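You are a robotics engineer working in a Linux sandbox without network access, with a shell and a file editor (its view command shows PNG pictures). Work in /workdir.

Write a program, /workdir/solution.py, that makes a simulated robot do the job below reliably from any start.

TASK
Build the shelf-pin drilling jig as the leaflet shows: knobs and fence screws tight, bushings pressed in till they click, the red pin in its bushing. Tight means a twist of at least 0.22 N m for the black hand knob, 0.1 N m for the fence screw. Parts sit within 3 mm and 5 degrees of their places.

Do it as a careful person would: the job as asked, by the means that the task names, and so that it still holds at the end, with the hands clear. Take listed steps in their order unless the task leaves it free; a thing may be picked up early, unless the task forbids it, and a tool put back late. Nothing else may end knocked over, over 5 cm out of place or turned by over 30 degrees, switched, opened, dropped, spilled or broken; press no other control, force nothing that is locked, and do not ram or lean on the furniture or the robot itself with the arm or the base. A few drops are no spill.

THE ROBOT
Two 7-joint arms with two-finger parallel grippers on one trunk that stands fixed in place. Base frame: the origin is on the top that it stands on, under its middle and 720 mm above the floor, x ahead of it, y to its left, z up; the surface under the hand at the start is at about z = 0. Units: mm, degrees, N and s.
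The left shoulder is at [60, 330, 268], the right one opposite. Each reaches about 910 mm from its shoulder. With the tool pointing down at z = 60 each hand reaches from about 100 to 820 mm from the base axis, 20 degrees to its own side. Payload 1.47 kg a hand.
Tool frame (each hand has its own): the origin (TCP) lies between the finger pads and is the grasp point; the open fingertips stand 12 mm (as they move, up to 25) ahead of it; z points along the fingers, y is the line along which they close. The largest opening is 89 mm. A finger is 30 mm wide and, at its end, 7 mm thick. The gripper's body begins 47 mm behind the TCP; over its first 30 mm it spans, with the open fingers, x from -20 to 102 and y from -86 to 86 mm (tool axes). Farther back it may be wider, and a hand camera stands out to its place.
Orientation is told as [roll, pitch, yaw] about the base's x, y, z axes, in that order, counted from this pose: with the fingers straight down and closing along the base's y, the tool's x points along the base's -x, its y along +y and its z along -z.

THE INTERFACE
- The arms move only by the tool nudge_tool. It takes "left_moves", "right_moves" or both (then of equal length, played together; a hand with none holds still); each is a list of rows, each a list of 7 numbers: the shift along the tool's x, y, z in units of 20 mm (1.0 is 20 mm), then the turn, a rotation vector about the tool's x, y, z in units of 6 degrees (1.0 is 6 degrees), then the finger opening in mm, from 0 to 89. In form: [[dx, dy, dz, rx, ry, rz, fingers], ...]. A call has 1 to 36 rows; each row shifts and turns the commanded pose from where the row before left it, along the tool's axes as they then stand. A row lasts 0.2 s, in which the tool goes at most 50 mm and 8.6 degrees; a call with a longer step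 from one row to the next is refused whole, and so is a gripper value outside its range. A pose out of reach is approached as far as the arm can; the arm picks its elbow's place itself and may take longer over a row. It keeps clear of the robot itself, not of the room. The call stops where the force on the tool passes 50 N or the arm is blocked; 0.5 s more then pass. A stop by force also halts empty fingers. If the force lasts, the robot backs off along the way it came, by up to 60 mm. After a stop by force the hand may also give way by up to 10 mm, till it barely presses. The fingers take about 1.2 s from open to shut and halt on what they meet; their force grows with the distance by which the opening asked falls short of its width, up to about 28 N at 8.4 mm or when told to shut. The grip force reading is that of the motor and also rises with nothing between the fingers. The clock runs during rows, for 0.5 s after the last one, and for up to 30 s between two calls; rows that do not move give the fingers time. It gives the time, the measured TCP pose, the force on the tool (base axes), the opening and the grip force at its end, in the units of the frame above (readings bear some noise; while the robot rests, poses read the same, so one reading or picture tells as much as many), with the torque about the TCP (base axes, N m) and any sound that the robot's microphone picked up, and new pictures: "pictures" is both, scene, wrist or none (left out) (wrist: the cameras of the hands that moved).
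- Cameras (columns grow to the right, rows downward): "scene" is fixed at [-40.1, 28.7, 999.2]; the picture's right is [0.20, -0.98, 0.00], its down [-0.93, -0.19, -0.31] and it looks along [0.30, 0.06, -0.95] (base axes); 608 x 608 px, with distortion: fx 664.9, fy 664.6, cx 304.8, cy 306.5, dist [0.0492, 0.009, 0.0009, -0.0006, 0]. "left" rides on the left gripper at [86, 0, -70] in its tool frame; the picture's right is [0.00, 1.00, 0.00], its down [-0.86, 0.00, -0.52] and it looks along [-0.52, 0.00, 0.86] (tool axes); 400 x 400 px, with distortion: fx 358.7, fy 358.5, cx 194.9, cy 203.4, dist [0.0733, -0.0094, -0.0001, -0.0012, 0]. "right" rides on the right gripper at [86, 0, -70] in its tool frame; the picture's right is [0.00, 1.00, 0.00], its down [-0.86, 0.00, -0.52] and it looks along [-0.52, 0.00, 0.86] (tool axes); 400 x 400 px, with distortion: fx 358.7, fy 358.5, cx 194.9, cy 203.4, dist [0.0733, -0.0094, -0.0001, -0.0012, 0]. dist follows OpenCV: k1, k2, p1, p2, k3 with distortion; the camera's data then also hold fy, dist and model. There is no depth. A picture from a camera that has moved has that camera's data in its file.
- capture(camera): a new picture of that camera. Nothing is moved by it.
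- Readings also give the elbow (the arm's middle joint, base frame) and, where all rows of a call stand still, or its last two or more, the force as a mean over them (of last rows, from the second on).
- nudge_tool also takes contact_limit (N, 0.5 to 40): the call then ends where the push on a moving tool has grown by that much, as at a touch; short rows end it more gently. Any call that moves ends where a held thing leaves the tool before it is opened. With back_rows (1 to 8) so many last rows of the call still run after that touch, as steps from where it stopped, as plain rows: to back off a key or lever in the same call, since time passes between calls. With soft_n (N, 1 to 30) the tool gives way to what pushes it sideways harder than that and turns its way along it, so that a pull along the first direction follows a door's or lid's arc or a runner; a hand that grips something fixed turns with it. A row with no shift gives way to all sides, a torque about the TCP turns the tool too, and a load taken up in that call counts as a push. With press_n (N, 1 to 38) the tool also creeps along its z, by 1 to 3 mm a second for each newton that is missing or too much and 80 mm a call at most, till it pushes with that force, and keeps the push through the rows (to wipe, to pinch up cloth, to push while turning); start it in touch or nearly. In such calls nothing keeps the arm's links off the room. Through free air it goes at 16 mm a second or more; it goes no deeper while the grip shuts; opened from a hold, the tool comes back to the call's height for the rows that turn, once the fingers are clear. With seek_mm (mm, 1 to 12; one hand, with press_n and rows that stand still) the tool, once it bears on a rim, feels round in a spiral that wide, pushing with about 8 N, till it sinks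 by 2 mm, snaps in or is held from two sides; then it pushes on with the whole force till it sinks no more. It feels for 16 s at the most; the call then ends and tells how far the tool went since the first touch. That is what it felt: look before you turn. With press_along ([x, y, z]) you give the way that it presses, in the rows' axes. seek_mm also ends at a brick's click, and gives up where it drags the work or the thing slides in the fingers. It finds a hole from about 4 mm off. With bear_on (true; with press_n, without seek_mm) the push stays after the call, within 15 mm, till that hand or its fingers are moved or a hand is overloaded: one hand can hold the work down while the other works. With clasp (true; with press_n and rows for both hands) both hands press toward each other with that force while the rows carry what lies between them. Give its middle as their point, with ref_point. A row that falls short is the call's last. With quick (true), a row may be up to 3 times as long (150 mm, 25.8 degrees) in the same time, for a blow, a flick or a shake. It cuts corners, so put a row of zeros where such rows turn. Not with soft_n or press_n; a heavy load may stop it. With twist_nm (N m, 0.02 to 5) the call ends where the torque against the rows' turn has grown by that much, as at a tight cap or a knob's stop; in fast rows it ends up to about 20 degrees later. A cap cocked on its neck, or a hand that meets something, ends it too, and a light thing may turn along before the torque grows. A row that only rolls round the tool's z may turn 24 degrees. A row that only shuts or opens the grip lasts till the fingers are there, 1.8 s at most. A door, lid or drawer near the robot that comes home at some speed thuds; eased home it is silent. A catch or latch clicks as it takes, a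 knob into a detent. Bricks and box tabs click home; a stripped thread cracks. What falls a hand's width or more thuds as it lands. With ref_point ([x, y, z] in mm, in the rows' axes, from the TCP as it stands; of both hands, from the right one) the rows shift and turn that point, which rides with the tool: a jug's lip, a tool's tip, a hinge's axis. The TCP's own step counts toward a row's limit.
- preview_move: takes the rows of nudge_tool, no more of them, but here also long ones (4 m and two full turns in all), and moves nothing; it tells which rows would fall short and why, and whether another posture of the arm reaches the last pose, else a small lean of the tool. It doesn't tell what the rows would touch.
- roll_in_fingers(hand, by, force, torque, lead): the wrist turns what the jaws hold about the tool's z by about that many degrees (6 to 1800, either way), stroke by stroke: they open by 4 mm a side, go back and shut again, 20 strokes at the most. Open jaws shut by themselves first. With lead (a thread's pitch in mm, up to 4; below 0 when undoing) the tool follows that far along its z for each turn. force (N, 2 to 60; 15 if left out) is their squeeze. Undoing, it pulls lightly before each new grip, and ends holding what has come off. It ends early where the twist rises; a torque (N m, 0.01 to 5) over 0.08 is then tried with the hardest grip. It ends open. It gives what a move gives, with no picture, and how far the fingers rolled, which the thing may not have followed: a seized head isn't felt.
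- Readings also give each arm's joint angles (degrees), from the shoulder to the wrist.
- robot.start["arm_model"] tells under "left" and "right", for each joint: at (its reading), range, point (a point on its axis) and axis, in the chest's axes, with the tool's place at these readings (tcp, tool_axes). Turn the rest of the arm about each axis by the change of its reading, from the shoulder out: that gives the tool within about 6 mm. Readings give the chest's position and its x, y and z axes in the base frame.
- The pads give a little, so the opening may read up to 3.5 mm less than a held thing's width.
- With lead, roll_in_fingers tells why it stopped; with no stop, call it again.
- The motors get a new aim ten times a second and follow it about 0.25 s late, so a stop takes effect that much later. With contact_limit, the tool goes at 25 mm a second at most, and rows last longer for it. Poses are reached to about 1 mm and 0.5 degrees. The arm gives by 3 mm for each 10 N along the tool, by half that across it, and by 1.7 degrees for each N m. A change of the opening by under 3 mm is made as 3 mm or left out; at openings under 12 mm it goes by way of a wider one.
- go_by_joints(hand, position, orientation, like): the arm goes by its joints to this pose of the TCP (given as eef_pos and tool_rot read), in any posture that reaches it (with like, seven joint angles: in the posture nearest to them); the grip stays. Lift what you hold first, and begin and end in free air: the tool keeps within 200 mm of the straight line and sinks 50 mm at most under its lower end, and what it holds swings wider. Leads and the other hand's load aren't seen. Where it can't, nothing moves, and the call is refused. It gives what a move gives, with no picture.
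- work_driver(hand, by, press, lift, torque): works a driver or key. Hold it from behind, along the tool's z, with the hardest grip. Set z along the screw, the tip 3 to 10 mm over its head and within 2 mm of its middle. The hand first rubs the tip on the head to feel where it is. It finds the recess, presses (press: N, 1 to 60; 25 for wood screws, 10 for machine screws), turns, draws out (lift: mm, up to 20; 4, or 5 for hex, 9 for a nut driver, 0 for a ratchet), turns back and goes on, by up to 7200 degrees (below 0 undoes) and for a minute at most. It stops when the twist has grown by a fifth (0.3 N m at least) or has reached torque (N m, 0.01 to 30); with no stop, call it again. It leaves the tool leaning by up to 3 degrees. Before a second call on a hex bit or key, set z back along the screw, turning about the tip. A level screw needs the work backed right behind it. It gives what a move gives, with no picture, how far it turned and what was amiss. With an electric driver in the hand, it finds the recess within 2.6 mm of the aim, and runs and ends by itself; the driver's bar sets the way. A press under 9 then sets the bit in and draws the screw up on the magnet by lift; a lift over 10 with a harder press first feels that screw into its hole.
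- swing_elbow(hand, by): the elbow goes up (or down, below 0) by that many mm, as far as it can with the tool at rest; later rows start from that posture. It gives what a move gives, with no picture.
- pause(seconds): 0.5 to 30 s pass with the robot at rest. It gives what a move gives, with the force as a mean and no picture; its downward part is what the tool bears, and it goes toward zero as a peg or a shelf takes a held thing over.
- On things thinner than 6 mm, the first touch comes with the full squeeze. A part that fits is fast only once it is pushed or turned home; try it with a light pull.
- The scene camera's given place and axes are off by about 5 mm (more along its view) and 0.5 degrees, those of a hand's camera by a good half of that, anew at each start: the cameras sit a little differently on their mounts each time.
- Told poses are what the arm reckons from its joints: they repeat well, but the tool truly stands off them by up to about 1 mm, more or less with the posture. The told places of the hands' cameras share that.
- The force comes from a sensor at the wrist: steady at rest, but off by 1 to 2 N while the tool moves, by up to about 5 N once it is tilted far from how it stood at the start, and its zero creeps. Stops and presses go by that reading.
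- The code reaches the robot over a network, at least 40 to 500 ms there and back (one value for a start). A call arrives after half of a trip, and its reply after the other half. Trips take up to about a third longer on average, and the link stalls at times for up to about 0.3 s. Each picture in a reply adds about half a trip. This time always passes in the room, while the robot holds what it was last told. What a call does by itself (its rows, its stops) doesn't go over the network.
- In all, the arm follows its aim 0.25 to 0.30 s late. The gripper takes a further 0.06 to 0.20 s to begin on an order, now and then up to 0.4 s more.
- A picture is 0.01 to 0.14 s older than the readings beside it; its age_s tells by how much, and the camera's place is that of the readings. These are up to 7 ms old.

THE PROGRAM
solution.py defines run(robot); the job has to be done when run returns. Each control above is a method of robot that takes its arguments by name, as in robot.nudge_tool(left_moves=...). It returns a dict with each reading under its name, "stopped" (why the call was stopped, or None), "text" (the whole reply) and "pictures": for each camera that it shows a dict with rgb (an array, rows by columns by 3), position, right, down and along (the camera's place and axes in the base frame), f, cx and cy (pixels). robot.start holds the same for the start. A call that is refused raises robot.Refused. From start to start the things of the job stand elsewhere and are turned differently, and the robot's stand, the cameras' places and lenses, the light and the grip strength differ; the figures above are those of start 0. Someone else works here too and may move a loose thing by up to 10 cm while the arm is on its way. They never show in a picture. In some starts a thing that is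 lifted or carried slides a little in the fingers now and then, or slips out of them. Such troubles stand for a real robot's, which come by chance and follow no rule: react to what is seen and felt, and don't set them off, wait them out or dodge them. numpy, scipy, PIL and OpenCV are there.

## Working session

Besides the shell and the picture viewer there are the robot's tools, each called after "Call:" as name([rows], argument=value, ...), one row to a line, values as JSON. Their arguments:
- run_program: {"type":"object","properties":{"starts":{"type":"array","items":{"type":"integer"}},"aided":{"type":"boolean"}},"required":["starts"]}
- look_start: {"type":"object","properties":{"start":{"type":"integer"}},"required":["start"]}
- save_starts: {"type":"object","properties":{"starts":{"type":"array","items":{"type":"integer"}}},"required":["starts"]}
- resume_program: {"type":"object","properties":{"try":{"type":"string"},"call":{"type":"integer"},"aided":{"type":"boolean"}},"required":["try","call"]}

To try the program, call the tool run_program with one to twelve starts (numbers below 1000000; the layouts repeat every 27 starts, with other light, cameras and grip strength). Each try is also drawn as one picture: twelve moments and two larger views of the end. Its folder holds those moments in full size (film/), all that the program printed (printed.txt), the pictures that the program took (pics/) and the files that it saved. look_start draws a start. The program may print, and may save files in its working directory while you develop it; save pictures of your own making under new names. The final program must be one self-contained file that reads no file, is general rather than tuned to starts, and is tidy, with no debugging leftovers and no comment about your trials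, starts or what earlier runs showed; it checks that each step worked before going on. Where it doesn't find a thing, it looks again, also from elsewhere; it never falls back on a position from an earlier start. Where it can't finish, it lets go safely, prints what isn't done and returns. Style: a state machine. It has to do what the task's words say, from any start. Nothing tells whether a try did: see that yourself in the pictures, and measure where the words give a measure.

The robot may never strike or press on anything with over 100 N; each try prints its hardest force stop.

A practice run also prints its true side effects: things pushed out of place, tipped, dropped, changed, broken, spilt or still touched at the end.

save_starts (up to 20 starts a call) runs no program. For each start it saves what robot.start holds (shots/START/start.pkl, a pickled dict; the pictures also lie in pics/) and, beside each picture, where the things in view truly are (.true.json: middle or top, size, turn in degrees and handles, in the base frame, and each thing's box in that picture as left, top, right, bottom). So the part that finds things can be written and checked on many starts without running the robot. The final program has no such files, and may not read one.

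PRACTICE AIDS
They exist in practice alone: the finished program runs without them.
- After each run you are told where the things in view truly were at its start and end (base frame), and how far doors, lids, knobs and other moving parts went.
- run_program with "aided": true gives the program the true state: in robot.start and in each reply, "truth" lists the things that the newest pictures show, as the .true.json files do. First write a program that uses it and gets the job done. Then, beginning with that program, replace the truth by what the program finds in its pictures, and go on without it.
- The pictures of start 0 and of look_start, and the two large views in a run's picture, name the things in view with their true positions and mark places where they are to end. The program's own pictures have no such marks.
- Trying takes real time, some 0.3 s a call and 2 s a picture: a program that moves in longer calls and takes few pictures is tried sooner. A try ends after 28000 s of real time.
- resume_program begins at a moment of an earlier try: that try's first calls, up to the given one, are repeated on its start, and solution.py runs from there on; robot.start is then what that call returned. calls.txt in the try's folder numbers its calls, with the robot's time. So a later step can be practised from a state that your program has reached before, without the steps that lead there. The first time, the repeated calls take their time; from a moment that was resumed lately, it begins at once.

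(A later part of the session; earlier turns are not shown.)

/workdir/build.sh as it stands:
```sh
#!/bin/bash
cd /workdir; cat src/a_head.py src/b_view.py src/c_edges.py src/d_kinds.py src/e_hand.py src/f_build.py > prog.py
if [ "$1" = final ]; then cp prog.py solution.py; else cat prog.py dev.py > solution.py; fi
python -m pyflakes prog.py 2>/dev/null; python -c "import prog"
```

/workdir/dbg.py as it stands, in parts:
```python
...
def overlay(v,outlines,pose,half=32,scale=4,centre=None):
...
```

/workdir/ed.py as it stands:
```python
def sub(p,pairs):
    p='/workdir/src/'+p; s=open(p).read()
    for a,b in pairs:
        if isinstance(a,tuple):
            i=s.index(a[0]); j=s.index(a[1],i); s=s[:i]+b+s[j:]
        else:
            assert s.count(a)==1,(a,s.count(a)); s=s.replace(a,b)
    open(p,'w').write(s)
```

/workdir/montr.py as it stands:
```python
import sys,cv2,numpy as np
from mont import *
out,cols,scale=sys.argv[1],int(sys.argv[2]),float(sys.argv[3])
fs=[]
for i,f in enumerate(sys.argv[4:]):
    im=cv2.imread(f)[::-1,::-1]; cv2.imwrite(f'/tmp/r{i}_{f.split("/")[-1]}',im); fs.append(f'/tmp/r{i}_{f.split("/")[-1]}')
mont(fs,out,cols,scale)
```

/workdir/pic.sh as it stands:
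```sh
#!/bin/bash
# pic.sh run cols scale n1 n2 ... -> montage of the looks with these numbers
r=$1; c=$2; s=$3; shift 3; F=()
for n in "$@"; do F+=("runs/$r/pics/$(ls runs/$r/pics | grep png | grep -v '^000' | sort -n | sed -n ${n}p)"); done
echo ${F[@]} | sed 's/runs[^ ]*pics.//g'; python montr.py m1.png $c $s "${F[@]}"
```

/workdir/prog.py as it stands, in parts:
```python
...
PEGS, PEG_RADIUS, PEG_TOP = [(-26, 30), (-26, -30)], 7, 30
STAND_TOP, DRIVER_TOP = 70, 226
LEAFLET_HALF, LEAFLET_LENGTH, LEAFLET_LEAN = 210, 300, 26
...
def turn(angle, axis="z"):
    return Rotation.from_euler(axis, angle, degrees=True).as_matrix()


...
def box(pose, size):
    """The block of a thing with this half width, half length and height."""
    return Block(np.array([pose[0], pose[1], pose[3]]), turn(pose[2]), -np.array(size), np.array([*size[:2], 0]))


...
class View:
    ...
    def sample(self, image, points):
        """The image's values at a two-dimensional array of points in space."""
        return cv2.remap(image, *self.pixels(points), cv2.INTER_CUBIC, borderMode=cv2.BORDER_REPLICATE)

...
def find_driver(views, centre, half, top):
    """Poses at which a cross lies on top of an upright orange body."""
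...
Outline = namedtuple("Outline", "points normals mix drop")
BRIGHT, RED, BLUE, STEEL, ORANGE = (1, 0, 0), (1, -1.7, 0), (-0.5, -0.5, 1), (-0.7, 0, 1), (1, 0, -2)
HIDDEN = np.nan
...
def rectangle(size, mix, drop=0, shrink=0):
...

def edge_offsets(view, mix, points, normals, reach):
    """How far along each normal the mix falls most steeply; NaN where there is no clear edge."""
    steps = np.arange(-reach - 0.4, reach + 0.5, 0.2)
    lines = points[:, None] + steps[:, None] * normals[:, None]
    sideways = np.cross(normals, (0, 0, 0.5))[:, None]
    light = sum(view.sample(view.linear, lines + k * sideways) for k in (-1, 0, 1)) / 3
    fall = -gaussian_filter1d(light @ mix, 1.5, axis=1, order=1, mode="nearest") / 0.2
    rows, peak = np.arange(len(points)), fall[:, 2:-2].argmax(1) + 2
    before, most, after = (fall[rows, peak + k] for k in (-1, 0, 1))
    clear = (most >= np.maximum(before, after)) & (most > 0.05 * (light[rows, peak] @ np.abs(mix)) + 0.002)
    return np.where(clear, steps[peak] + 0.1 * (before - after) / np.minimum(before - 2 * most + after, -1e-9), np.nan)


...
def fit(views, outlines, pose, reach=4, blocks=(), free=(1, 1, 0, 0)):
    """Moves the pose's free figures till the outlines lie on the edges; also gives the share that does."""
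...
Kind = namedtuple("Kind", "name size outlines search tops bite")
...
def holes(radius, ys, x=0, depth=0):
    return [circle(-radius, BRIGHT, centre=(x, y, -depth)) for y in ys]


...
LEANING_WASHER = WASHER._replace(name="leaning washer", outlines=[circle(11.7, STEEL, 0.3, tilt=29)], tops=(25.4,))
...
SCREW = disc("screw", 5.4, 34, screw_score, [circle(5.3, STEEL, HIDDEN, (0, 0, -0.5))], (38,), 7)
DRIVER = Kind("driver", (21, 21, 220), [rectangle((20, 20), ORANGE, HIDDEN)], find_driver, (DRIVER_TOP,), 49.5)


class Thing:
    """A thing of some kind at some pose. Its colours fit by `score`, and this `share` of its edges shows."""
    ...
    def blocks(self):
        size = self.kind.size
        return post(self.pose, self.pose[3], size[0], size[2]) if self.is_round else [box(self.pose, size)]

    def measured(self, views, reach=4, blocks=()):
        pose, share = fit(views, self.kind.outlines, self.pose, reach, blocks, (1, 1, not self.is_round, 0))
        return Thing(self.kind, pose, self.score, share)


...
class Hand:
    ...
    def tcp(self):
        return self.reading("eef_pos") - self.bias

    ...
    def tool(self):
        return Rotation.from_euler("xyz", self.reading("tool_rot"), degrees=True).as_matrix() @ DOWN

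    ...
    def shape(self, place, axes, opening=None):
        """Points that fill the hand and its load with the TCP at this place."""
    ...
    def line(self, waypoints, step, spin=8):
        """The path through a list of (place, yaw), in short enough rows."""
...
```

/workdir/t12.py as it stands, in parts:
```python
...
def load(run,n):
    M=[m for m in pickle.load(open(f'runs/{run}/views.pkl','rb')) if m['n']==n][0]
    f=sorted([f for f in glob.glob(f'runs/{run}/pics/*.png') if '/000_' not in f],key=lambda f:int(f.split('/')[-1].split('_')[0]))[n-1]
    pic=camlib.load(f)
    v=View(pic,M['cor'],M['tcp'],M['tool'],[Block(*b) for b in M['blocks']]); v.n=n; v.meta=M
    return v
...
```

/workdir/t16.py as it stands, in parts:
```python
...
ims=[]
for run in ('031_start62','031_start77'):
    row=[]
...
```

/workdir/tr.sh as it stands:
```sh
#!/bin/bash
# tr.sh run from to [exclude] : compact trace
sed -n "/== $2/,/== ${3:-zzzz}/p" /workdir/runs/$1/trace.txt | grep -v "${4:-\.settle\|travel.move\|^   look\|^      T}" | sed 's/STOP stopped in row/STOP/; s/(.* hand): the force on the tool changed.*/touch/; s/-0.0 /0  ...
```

View /workdir/m1.png

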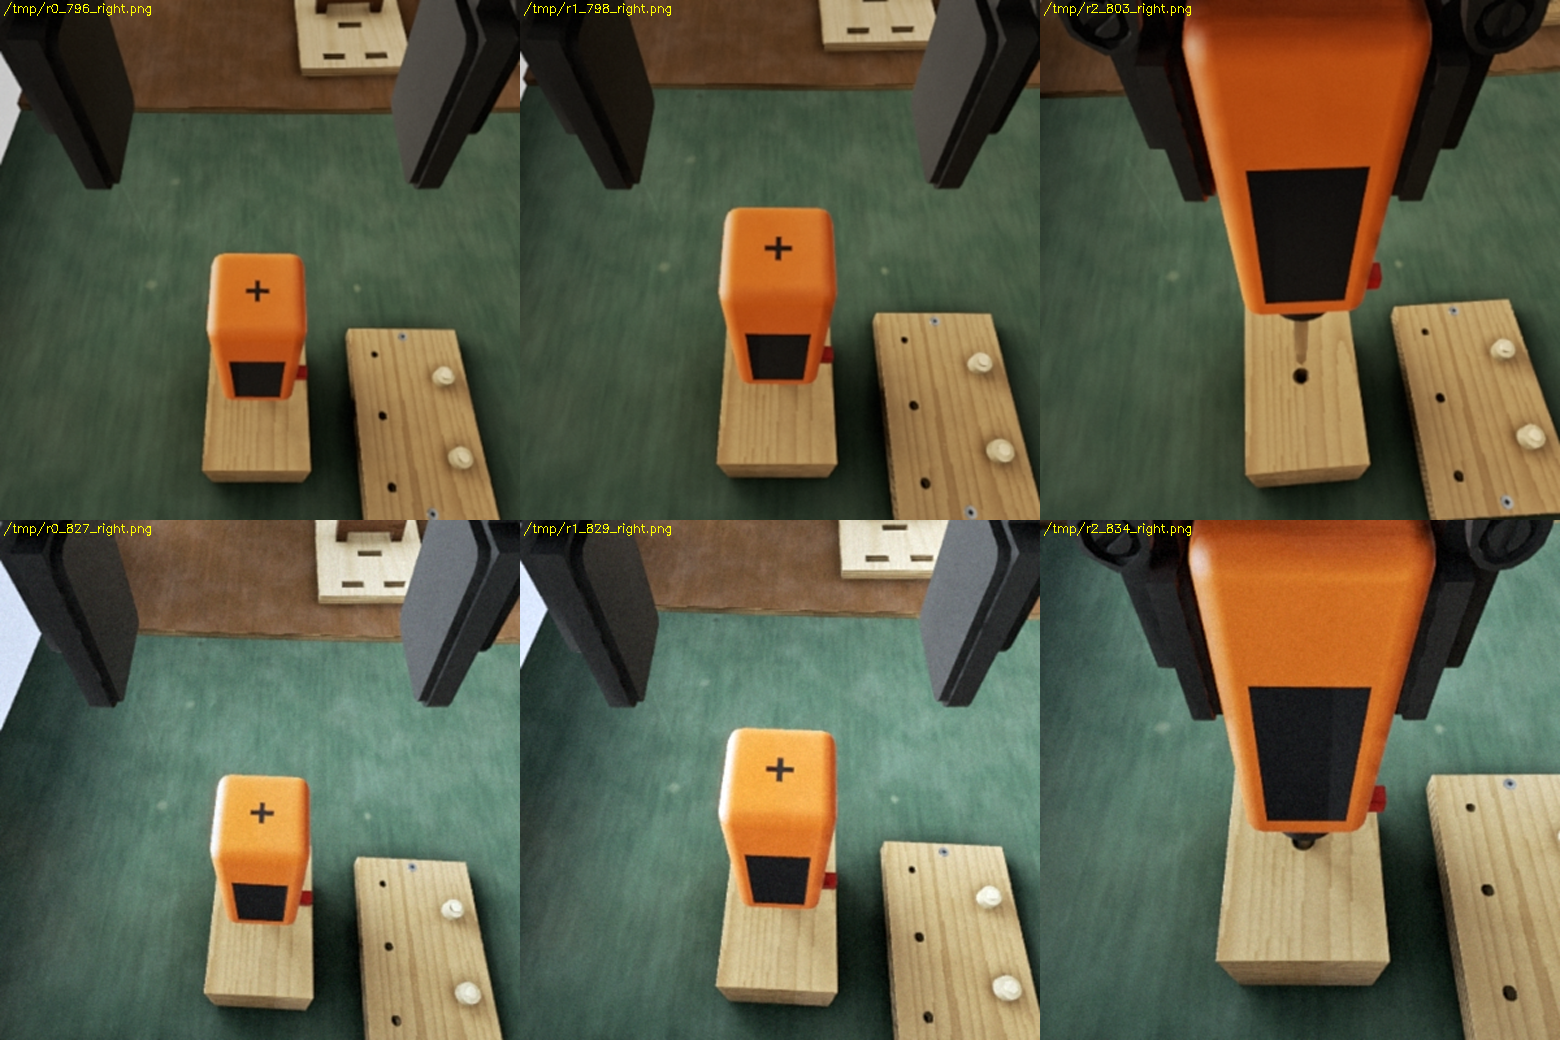

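```bash
cd /workdir; grep -h "screwdriver" runs/033_start88/trace.txt runs/033_start87/trace.txt runs/033_start81/trace.txt| cut -c9- | head -14; cat > t21.py <<'EOF'
import cv2,numpy as np,t12,pickle
from prog import *
ims=[]
for run,ns in (('033_start88',(115,116,117)),('033_start81',(121,122,123)),('033_start83',(112,113,114)),('031_start77',(165,166,167))):
    row=[]
    for n in ns:
        v=t12.load(run,n)
        ys,zs=np.meshgrid(np.arange(-20,20,0.2),np.arange(100,260,0.5))
        P=v.tcp+np.stack([0*ys,ys,zs],-1)@v.tool.T
        im=(np.clip(v.sample(v.rgb,P),0,1)**0.8*255).astype(np.uint8).copy()
        cv2.line(im,(100,0),(100,30),(255,255,0),1);cv2.line(im,(100,280),(100,320),(255,255,0),1)
        for z in range(100,260,20): cv2.line(im,(0,(z-100)*2),(20,(z-100)*2),(255,0,0),1); cv2.putText(im,str(z),(2,(z-100)*2-2),0,0.35,(255,0,0))
        row.append(im)
    ims.append(np.hstack(row))
cv2.imwrite('m1.png',np.vstack([np.hstack(ims[:2]),np.hstack(ims[2:])])[...,::-1])
EOF
python t21.py
```

```text
(no output)
```

View /workdir/m1.png

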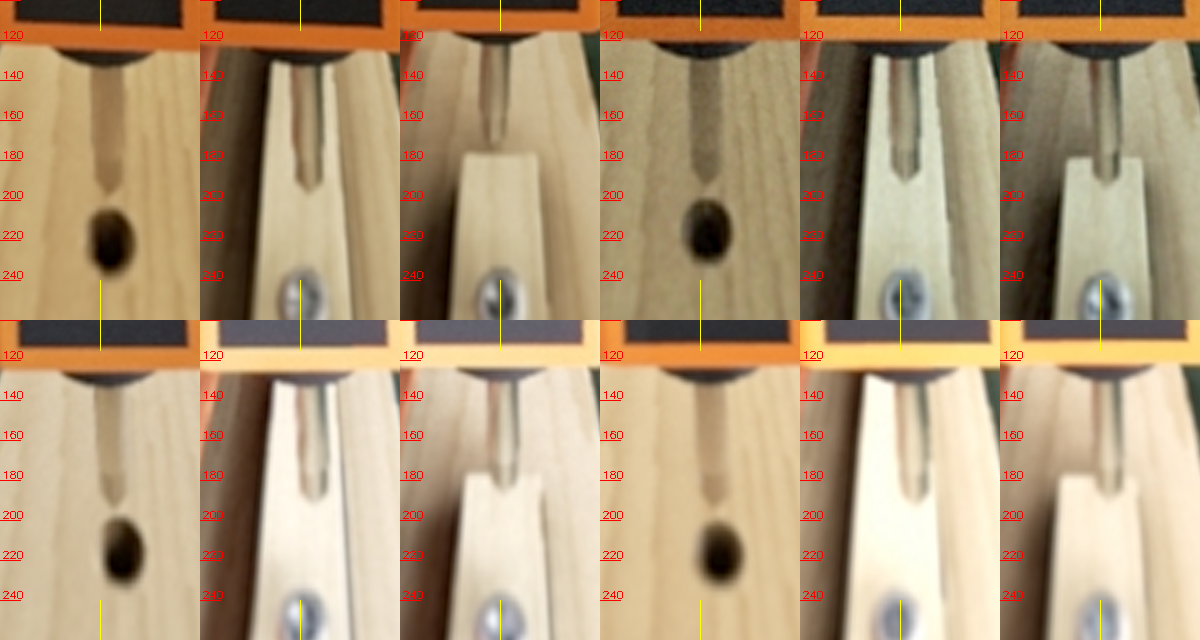

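```bash
cd /workdir; cat > t22.py <<'EOF'
import cv2,numpy as np,t12,pickle
from prog import *
def grid(v,P,xt,yt,sc,x0,y0):
    im=(np.clip(v.sample(v.rgb,P),0,1)**0.8*255).astype(np.uint8).copy()
    for x in xt: cv2.line(im,(int((x-x0)*sc),0),(int((x-x0)*sc),10),(255,255,0),1); cv2.putText(im,str(x),(int((x-x0)*sc),20),0,0.35,(255,255,0))
    for y in yt: cv2.line(im,(0,int((y-y0)*sc)),(14,int((y-y0)*sc)),(255,0,0),1); cv2.putText(im,str(y),(2,int((y-y0)*sc)-2),0,0.35,(255,0,0))
    return im
ims=[]
v=t12.load('033_start83',112); a,b=np.meshgrid(np.arange(-45,45,0.25),np.arange(-70,70,0.25))
ims.append(grid(v,np.stack([406.5+a,-202.3+b,70+0*a],-1),range(-40,41,10),range(-60,70,10),4,-45,-70))
a,b=np.meshgrid(np.arange(-35,35,0.25),np.arange(-30,110,0.25))
ims.append(grid(v,v.tcp+np.stack([21+0*a,a,b],-1)@v.tool.T,range(-30,31,10),range(-20,110,10),4,-35,-30))
v=t12.load('033_start83',111); a,b=np.meshgrid(np.arange(-35,35,0.125),np.arange(-35,35,0.125))
ims.append(grid(v,np.stack([401.7+a,-200.6+b,226+0*a],-1),range(-30,31,10),range(-30,35,10),8,-35,-35))
cv2.imwrite('m1.png',np.hstack(ims)[...,::-1])
EOF
python t22.py; grep -h "take.grip \[40" runs/033*/trace.txt runs/031*/trace.txt
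```

```text
#708 1406 r take.grip [403.2 -199.9 201.1] [0.2 -0.1 -91.3] F[0.3 0.1 0.2] Tz0.01 w 42.7 J[-3 23 9]  
#731 1363 r take.grip [401.8 -200.0 201.9] [0.2 -0.1 -91.7] F[-0.3 0.6 -0.1] Tz0.00 w 42.4 J[-12 30 12]  
#771 1505 r take.grip [401.4 -199.3 202.5] [0.1 0.0 -89.8] F[2.5 0.6 0.5] Tz0.06 w 42.5 J[-19 37 16]  
#742 1374 r take.grip [403.7 -199.9 202.2] [0.2 -0.3 -94.1] F[0.0 0.7 -0.6] Tz0.00 w 43.9 J[-14 33 13]  
#969 1733 r take.grip [401.2 -200.3 202.0] [0.0 0.0 -90.2] F[1.5 0.2 2.1] Tz-0.01 w 42.4  
```

View /workdir/m1.png

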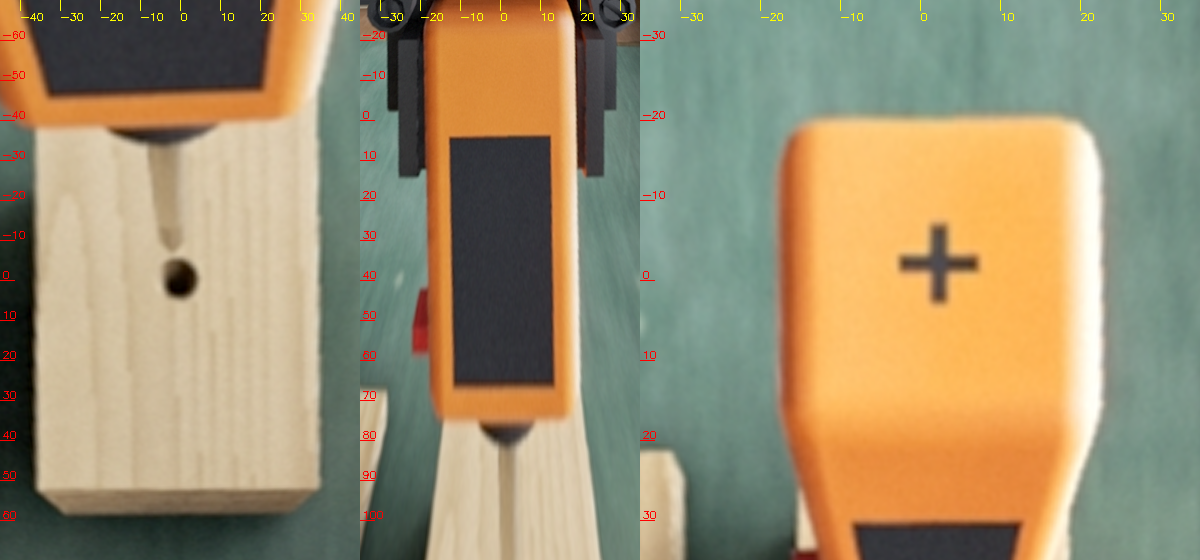

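```bash
cd /workdir; for r in 033_start91 031_start56 031_start70; do grep -B6 -A1 'left the tool' runs/$r/trace.txt | grep -v 'look\|settle\|find\| T ' | cut -c1-250; echo; done; grep -A40 '!! fit spacer 2' runs/033_start91/trace.txt | grep ' T \|find spacer'; grep -A45 '!! press in bushing 4' runs/033_start91/trace.txt | grep ' T \|find bush\|look' | cut -c1-200 | tr '\n' ';'
```

```text
#92 196 l take.slide [348.8 355.6 31.4] [0.2 0.1 -180.0] F[-0.1 0.3 0.1] Tz0.00 w 39.6 J[23 -31 -11]  
#93 198 l take.grip [348.8 355.6 31.4] [0.2 0.2 -180.0] F[0.1 0.2 0.0] Tz0.00 w 27.7 J[23 -31 -11]  
#94 199 l take.slide [349.2 355.7 56.4] [0.2 0.2 -180.0] F[0.1 0.0 0.0] Tz0.00 w 0.0 J[20 -29 -15]  STOP stopped in row 7 (left hand): the held thing left the tool; the commanded pose is now the measured one
!! fit spacer 2 Trouble('the spacer has slipped from the fingers')
--
#637 1218 l take.slide [253.8 365.6 51.7] [0.0 0.1 -89.9] F[0.5 -0.5 -0.4] Tz-0.01 w 28.7 J[11 -36 -37]  
#638 1220 l take.grip [254.1 365.7 50.9] [0.0 0.1 -89.9] F[0.5 -0.4 0.0] Tz-0.01 w 18.2 J[11 -36 -37]  
#639 1222 l take.slide [253.9 365.4 76.0] [0.0 0.0 -89.9] F[0.3 -0.6 -1.2] Tz-0.01 w 18.2 J[11 -33 -33]  
#640 1223 l travel.move [252.7 294.0 160.2] [0.2 0.4 -90.4] F[0.3 -0.1 -0.7] Tz-0.01 w 0.0 J[26 -15 -14]  STOP stopped in row 6 (left hand): the held thing left the tool; the commanded pose is now the measured one
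!! press in bushing 4 Trouble('the bushing has slipped from the fingers')

   fit fence/examine [88, 89] [445.40 31.28 -5.49 20.00] d [-0.80 -0.29 0.00] 0.85
#619 1170 l take.slide [445.5 31.3 33.5] [0.1 0.0 -95.5] F[0.2 0.5 -0.2] Tz0.02 w 30.4  
#620 1172 l take.grip [445.5 31.3 33.8] [0.1 0.0 -95.5] F[-0.2 0.5 0.9] Tz0.07 w 20.0  
#621 1174 l take.slide [445.4 31.8 59.1] [0.2 0.0 -95.5] F[0.0 0.5 -0.1] Tz0.02 w 20.0  
#622 1176 l travel.move [315.4 54.8 160.1] [0.2 -0.2 -93.6] F[0.1 0.7 -0.6] Tz0.02 w 0.0 thud STOP stopped in row 7 (left hand): the held thing left the tool; the commanded pose is now the measured one
!! fit fence 1 Trouble('the left hand was stopped on its way')

   fit fence/examine [76, 77] [429.15 29.23 1.65 20.00] d [-0.40 -0.06 -0.01] 0.99
#590 1066 l take.slide [429.2 28.8 33.3] [0.0 0.0 -88.4] F[-0.2 0.0 0.7] Tz0.01 w 30.7  
#591 1067 l take.grip [429.3 28.8 33.5] [0.0 0.0 -88.4] F[-0.1 -0.2 1.4] Tz-0.02 w 20.0  
#592 1069 l take.slide [429.4 28.9 58.9] [0.0 0.0 -88.4] F[-0.2 -0.2 0.3] Tz0.01 w 20.0  
#593 1071 l travel.move [413.0 31.7 159.9] [0.1 -0.1 -88.5] F[0.0 0.3 0.6] Tz0.02 w 0.0  STOP stopped in row 4 (left hand): the held thing left the tool; the commanded pose is now the measured one
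!! fit fence 1 Trouble('the left hand was stopped on its way')

      T jig spacer [344.0, 349.0, 10.0] -73.0 0
   find spacer [28, 29, 30, 31, 32] [345.0 350.5 0.0 20.0] 0.93*1.00 [246.9 -67.6 0.0 20.0] 0.84*0.54
   find spacer [35, 36] [345.6 349.6 0.0 20.0] 0.80*1.00
      T drill bushing [132.0, 355.0, 8.0] -94.0 80;   look 111;
```

View /workdir/runs/033_start91/film.png

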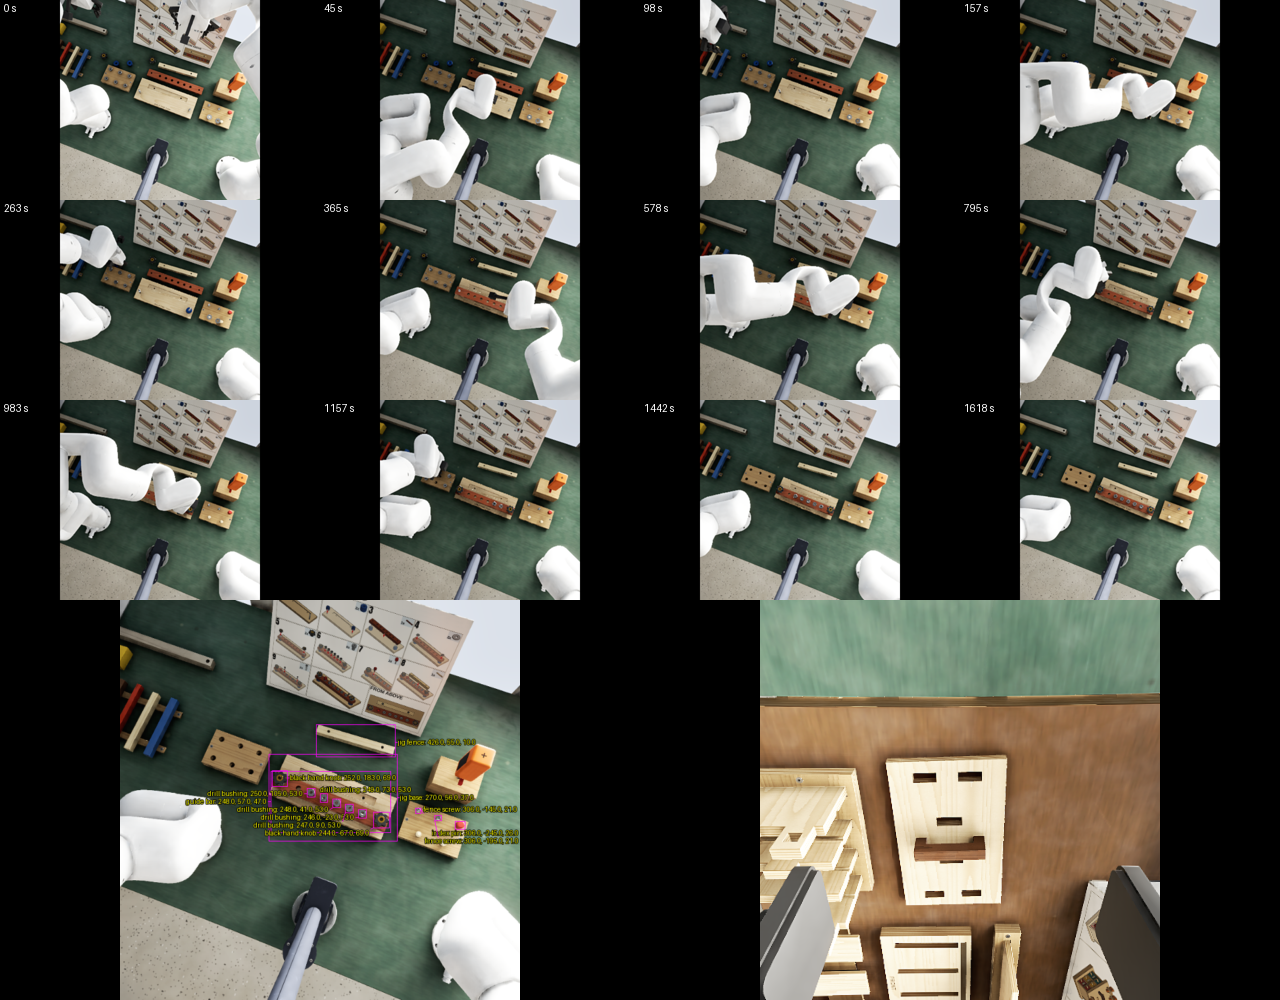

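```bash
cd /workdir; W=170 ./tr.sh 033_start93 "fit guide bar 1" "fit washer 1" '\.settle\|travel.move\|^      T\|^   look\|find [^gj]\|sight_jig' | sed 's/ J\[[^]]*\]//' | head -20; grep 'find washer' runs/033_start93/trace.txt | cut -c1-170 | head -12;  W=200 ./tr.sh 033_start81 "set screw 2" "take the" '^#\|^   look\|find [^s]\|fit ' | head -14; grep -A12 'fit washer 2: \|== fit washer 2' runs/033_start88/trace.txt | grep 'find wash\|T fender\|!!' | head -5 | cut -c1-200; grep -B9 'fingers missed the lean' runs/033_start91/trace.txt | cut -c1-160
```

```text
== fit guide bar 1 call 92 t 210.8
   fit guide bar/examine [30, 31] [366.68 70.13 1.24 18.00] d [0.56 -0.53 -0.02] 0.96
#100 226 l settle.move [367.8 69.7 50.9] y-88.7 w 47.2  
#103 230 l take.slide [366.9 69.3 40.9] y-88.7 w 47.2  STOP 8 touch
!! fit guide bar 1 Trouble('the fingers do not get round the guide bar')
#104 231 l free_hands.grip [366.9 69.3 40.8] y-89.2 w 57.1  
#105 234 l free_hands.slide [366.4 69.9 159.9] y-89.1 w 57.1  
#120 259 l park.straighten [299.9 539.7 319.9] y-90.1 Tz0.03 w 88.8  
   find guide bar [36, 37] [380.5 132.2 1.0 18.0] 0.83*0.83
== fit guide bar 1 call 124 t 264.9
   fit guide bar/examine [41, 42] [380.67 131.31 0.95 18.00] d [0.20 -0.86 -0.03] 0.99
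#133 297 l settle.move [381.6 130.7 51.0] y-88.9 w 46.8  
#136 302 l take.slide [381.4 130.8 35.6] y-89.2 w 46.8  STOP 10 touch
!! fit guide bar 1 Trouble('the fingers do not get round the guide bar')
#137 303 l free_hands.grip [381.4 130.7 35.6] y-89.2 w 56.7  
#138 306 l free_hands.slide [381.7 131.4 160.9] y-89.2 w 56.7  
   find guide bar [47, 48] [380.4 131.6 1.0 18.0] 0.88*0.90
== fit guide bar 1 call 156 t 334.4
   fit guide bar/examine [52, 53] [380.82 131.56 0.95 18.00] d [0.46 -0.02 -0.04] 0.97
#165 366 l settle.move [381.1 131.4 51.1] y-88.9 w 46.8  
   find washer [19, 20] [254.0 -224.1 0.0 30.0] 0.98*1.00 [253.6 -179.9 -87.9 25.4]L 0.76*0.62
   find washer [38, 39] [253.8 -224.3 0.0 30.0] 0.96*1.00 [253.8 -179.9 -88.5 25.4]L 0.70*0.55
   find washer [49, 50] [254.4 -224.2 0.0 30.0] 0.92*1.00 [253.9 -180.1 -87.3 25.4]L 0.74*0.78
   find washer [60, 61] [254.1 -224.2 0.0 30.0] 1.00*1.00 [253.8 -180.0 -87.6 25.4]L 0.73*0.60 [255.4 -62.0 0.0 30.0] 0.71*0.49
   find washer [67, 68] [254.2 -224.0 0.0 30.0] 0.92*1.00
   find washer [71, 72]
   find washer [79, 80] [253.3 -180.2 -89.5 25.4]L 0.60*0.48
   find washer [81, 82]
   find washer [89, 90] [253.8 -180.1 -87.9 25.4]L 0.84*0.73
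   find washer [91, 92]
   find washer [99, 100] [253.3 -180.3 -89.7 25.4]L 0.71*0.42
   find washer [101, 102]
== set screw 2 call 625 t 1236.0
      T index pin [241.0, 140.0, 59.0] -90.0 0
   find screw [96, 97]
!! set screw 2 Trouble('the screw is not where it was')
   find screw [104, 105] [306.1 -144.8 0 38.0] 0.73*0.72 [256.2 -223.1 0 38.0] 0.52*0.57
== set screw 2 call 651 t 1288.0
   find screw [106, 107]
!! set screw 2 Trouble('the screw is not where it was')
   find screw [114, 115] [306.1 -144.3 0 38.0] 0.73*0.69 [256.3 -221.1 0 38.0] 0.62*0.60
== set screw 2 call 675 t 1337.0
   find screw [116, 117] [305.5 -144.3 0 38.0] 0.64*0.60
      T fence screw [294.0, -9.0, 127.0] -88.0 1
== take the driver call 699 t 1385.1
   find washer [38, 39] [252.2 -204.5 0.0 20.0] 0.83*0.99
   find washer [50, 51] [263.0 -200.3 0.0 20.0] 0.79*1.00
#200 384 r travel.move [252.1 -207.5 160.4] [-0.1 -0.1 -87.4] F[-0.4 0.5 0.2] Tz0.01 w 33.3 J[4 28 25]  
   look 48
#202 386 r travel.move [252.0 -207.6 100.7] [-0.1 -0.1 -87.5] F[-0.4 0.1 0.0] Tz0.01 w 33.3 J[6 33 30]  
   look 49
   fit parts tray/examine [48, 49] [280.09 -194.97 0.14 18.00] d [0.19 0.49 0.04] 0.61
   find washer [48, 49] [253.2 -207.4 93.2 25.4]L 0.96*0.98
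#204 388 r settle.move [252.3 -207.5 60.0] [0.1 0.0 -87.0] F[-0.4 0.3 0.2] Tz0.01 w 33.3 J[6 37 33]  
#205 390 r take.slide [252.5 -207.8 45.8] [0.1 0.0 -87.0] F[-0.4 0.3 0.3] Tz0.01 w 33.3 J[5 39 35]  
#206 391 r take.grip [253.0 -207.6 45.6] [0.2 0.0 -86.9] F[2.0 -0.2 0.4] Tz0.00 w 12.9 J[5 39 35]  
!! fit washer 2 Trouble('the fingers missed the leaning washer')
```

```bash
cd /workdir; cat > t23.py <<'EOF'
import cv2,numpy as np,t12,dbg
from prog import *
ims=[]
for run,n,k,p in (('033_start93',71,LEANING_WASHER,(253.8,-180,-88,25.4)),('033_start93',72,LEANING_WASHER,(253.8,-180,-88,25.4)),('033_start93',80,LEANING_WASHER,(253.8,-180,-88,25.4)),('033_start91',49,LEANING_WASHER,(253.2,-207.4,93.2,25.4)),
   ('033_start81',96,SCREW,(306,-145,0,38)),('033_start81',97,SCREW,(306,-145,0,38)),('033_start81',107,SCREW,(306,-145,0,38)),('033_start81',117,SCREW,(306,-145,0,38))):
    v=t12.load(run,n); ims.append(dbg.overlay(v,k.outlines,p,45,3.3))
    print(n,round(Thing(k,p).measured([v],2).share,2),end='; ')
cv2.imwrite('m1.png',np.vstack([np.hstack(ims[:4]),np.hstack(ims[4:])])[...,::-1])
EOF
python t23.py;  ./pic.sh 033_start93 4 0.8 30 31 41 42; cp m1.png m2.png; python t23.py >/dev/null; python -c "
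import cv2,numpy as np
a,b=cv2.imread('m1.png'),cv2.imread('m2.png'); b=cv2.resize(b,(a.shape[1],int(b.shape[0]*a.shape[1]/b.shape[1])));cv2.imwrite('m1.png',np.vstack([a,b]))"; grep ' T guide\| T jig fence' runs/033_start93/trace.txt; sed -n '/== fit guide bar 1 call 156/,/== fit washer 1/p' runs/033_start93/trace.txt | grep 'take\.\|!!' | cut -c1-130
```

```text
71 0.65; 72 0.7; 80 0.7; 49 0.96; 96 0.64; 97 0.55; 107 1.0; 117 0.64; 121_left.png 123_left.png 158_left.png 161_left.png
      T guide bar [367.0, 69.0, 9.0] -89.0 0
      T jig fence [429.0, 81.0, 10.0] -85.0 0
      T guide bar [381.0, 131.0, 9.0] -89.0 0
      T jig fence [432.0, 81.0, 10.0] -86.0 0
      T jig fence [433.0, 81.0, 10.0] -87.0 0
      T guide bar [247.0, 60.0, 139.0] -90.0 0
      T guide bar [248.0, 59.0, 47.0] -90.0 0
#166 369 l take.slide [381.3 131.6 34.4] [0.0 -0.1 -89.0] F[-0.5 0.6 0.1] Tz0.03 w 46.8 J[-26 55 -18]  STOP stopped in row 11 (lef
!! fit guide bar 1 Trouble('the fingers do not get round the guide bar')
#196 438 l take.slide [381.4 130.8 29.2] [0.0 0.1 -88.9] F[-0.8 0.9 -0.5] Tz0.02 w 46.8 J[-17 46 -17]  
#197 440 l take.grip [381.2 130.8 29.1] [-0.1 0.1 -89.0] F[-0.6 1.0 -0.4] Tz0.00 w 35.9 J[-17 46 -17]  
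#198 442 l take.slide [381.3 131.2 54.0] [-0.1 0.1 -88.9] F[-0.5 0.7 -2.0] Tz0.02 w 35.9 J[-20 51 -6]  
```

View /workdir/m1.png

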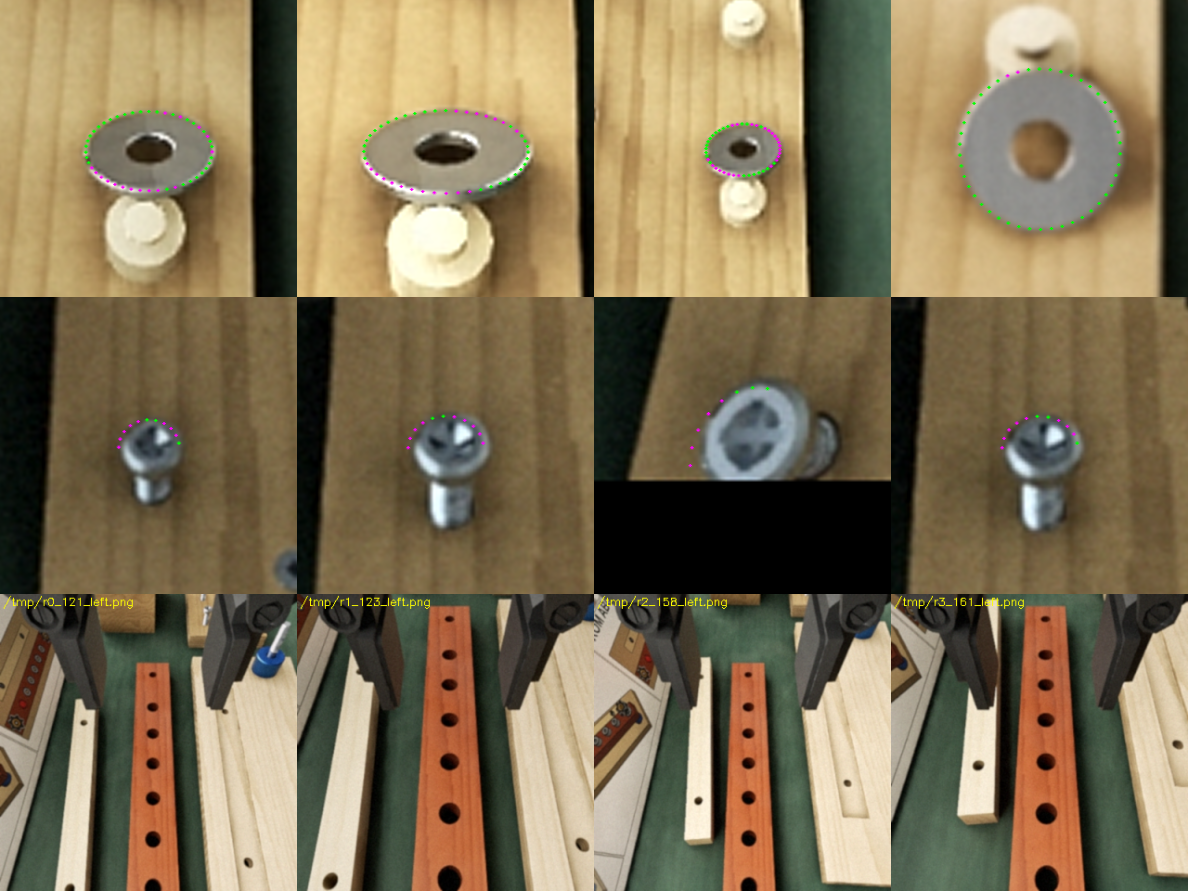

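```bash
cd /workdir; cat > e3.py <<'EOF'
from ed import sub
sub('c_edges.py',[
('''BRIGHT, RED, BLUE, STEEL, ORANGE = (1, 0, 0), (1, -1.7, 0), (-0.5, -0.5, 1), (-0.7, 0, 1), (1, 0, -2)''',
 '''BRIGHT, RED, BLUE, STEEL = (1, 0, 0), (1, -1.7, 0), (-0.5, -0.5, 1), (-0.7, 0, 1)'''),
('''def edge_offsets(''','''def strokes(lines, turns=(0,)):
    """The outline of a dark mark: lines of (start, end, normal), mirrored in x and laid at each of the turns."""
    points = np.vstack([np.linspace(start, end, 4) for start, end, _ in lines])
    normals = np.repeat([normal for _, _, normal in lines], 4, 0)
    return Outline(*(np.vstack([part * (mirror, 1, 1) @ turn(angle) for angle in turns for mirror in (1, -1)])
                     for part in (points, normals)), BRIGHT, 0)


def edge_offsets('''),
])
sub('d_kinds.py',[
('''DRIVER = Kind("driver", (21, 21, 220), [rectangle((20, 20), ORANGE, HIDDEN)], find_driver, (DRIVER_TOP,), 49.5)
''','''CROSS = strokes([((1, 2, 0), (1, 4.3, 0), (-1, 0, 0))], (0, 90, 180, 270))
PANEL_ENDS = [strokes([((1, 21, -depth), (10, 21, -depth), (0, way, 0)),
                       ((13, 21, -depth - 3 * way), (13, 21, -depth - 15 * way), (-1, 0, 0))])
              for depth, way in zip(PANEL_DEPTHS, (1, -1))]
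DRIVER = Kind("driver", (21, 21, 220), [CROSS, PANEL_ENDS[0]], find_driver, (DRIVER_TOP,), 49.5)
STAND_OUTLINES = [rectangle((35, 52), BRIGHT), *holes(4.5, [0])]
''')])
sub('a_head.py',[('STAND_TOP, DRIVER_TOP = 70, 226','STAND_TOP, DRIVER_TOP, PANEL_DEPTHS = 70, 226, (29, 93)')])
EOF
python e3.py; ./build.sh; cat > t24.py <<'EOF'
import numpy as np,t12,re
from prog import *
np.set_printoptions(suppress=True,precision=2)
for run,sv,ex,lift in (('033_start81',(19,20),(119,120),121),('033_start83',(19,20),(110,111),112),('033_start87',(19,20),(131,132),None),('033_start88',(19,20),(113,114),115),('031_start77',(18,19),(163,164),165)):
    V=[t12.load(run,n) for n in sv+ex]
    for v in V: v.blocks=v.blocks[:2]
    g=find_driver(V[2:],(402,-200),15,226)[3][0]
    c,q=fit(V,[CROSS],g,1.5,free=(1,1,1,1)); print(run,'guess',np.array(g[:2]),'cross',c,round(q,2))
    for e in PANEL_ENDS:
        p,q=fit(V,[e],(*c[:3],226),3,free=(1,1,1,1)); print('     panel',p-(*c[:2],0,226),round(q,2),end='')
    p,q=fit(V[2:],STAND_OUTLINES[:1],(*c[:3],70),5,[box((*c[:3],226),(21,21,105))],free=(1,1,1,0)); print('\n     stand',p-(*c[:2],0,70),round(q,2),end='')
    if lift:
        v=t12.load(run,lift); B=[box((*v.tcp[:2],0,316),(21,21,130))]
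        for o in (STAND_OUTLINES[:1],STAND_OUTLINES[1:],STAND_OUTLINES):
            p,q=fit([v],o,(*c[:3],70),5,B,free=(1,1,len(o[0].points)>20,0)); print(' |',p[:3]-(*c[:2],0),round(q,2),end='')
    print()
EOF
python t24.py
```

```text
033_start81 guess [ 400.  -203.5] cross [ 398.45 -202.09   -1.21  227.04] 0.34
     panel [ 4.64 -0.59 -0.15 -0.77] 0.96     panel [ 4.9  -0.44 -0.47 -1.09] 0.94
     stand [ 6.1  -0.57 -0.07  0.  ] 0.98 | [ 5.85 -0.54 -0.07] 1.0 | [ 5.88 -0.87 -1.21] 0.0 | [ 5.85 -0.51 -0.08] 0.8
033_start83 guess [ 404.5 -203.5] cross [ 404.01 -202.48   -0.01  226.46] 0.99
     panel [ 0.13  0.06 -0.54 -0.38] 0.93     panel [ 0.45  0.16 -0.53 -1.2 ] 0.94
     stand [ 1.79  0.29 -0.23  0.  ] 0.99 | [ 1.82  0.31 -0.17] 1.0 | [ 2.58  0.15 -0.01] 0.78 | [ 1.85  0.32 -0.15] 0.88
033_start87 guess [ 404.5 -202. ] cross [ 404.28 -201.17   -0.48  227.06] 0.97
     panel [ 0.09 -0.3  -0.64 -0.07] 0.98     panel [ 0.54 -0.14 -0.25 -0.54] 0.95
     stand [ 1.7  -0.26  0.06  0.  ] 1.0
033_start88 guess [ 409.  -203.5] cross [ 408.79 -201.13    0.    226.71] 0.28
     panel [-3.72 -0.09 -0.29 -0.41] 1.0     panel [-3.29  0.23 -0.24 -0.29] 0.97
     stand [-2.03 -0.18 -0.03  0.  ] 0.93 | [-1.95 -0.15 -0.03] 1.0 | [-1.48 -0.58  0.  ] 0.56 | [-1.96 -0.14 -0.03] 0.88
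031_start77 guess [ 403.  -203.5] cross [ 403.35 -200.48    0.55  227.6 ] 0.91
     panel [ 0.09 -0.61 -0.41 -0.48] 0.98     panel [ 0.64 -0.33  0.45 -0.17] 0.94
     stand [ 1.43 -0.64  0.17  0.  ] 1.0 | [ 1.28 -0.47  0.26] 1.0 | [ 1.85 -0.86  0.55] 0.56 | [ 1.26 -0.44  0.24] 0.88
```

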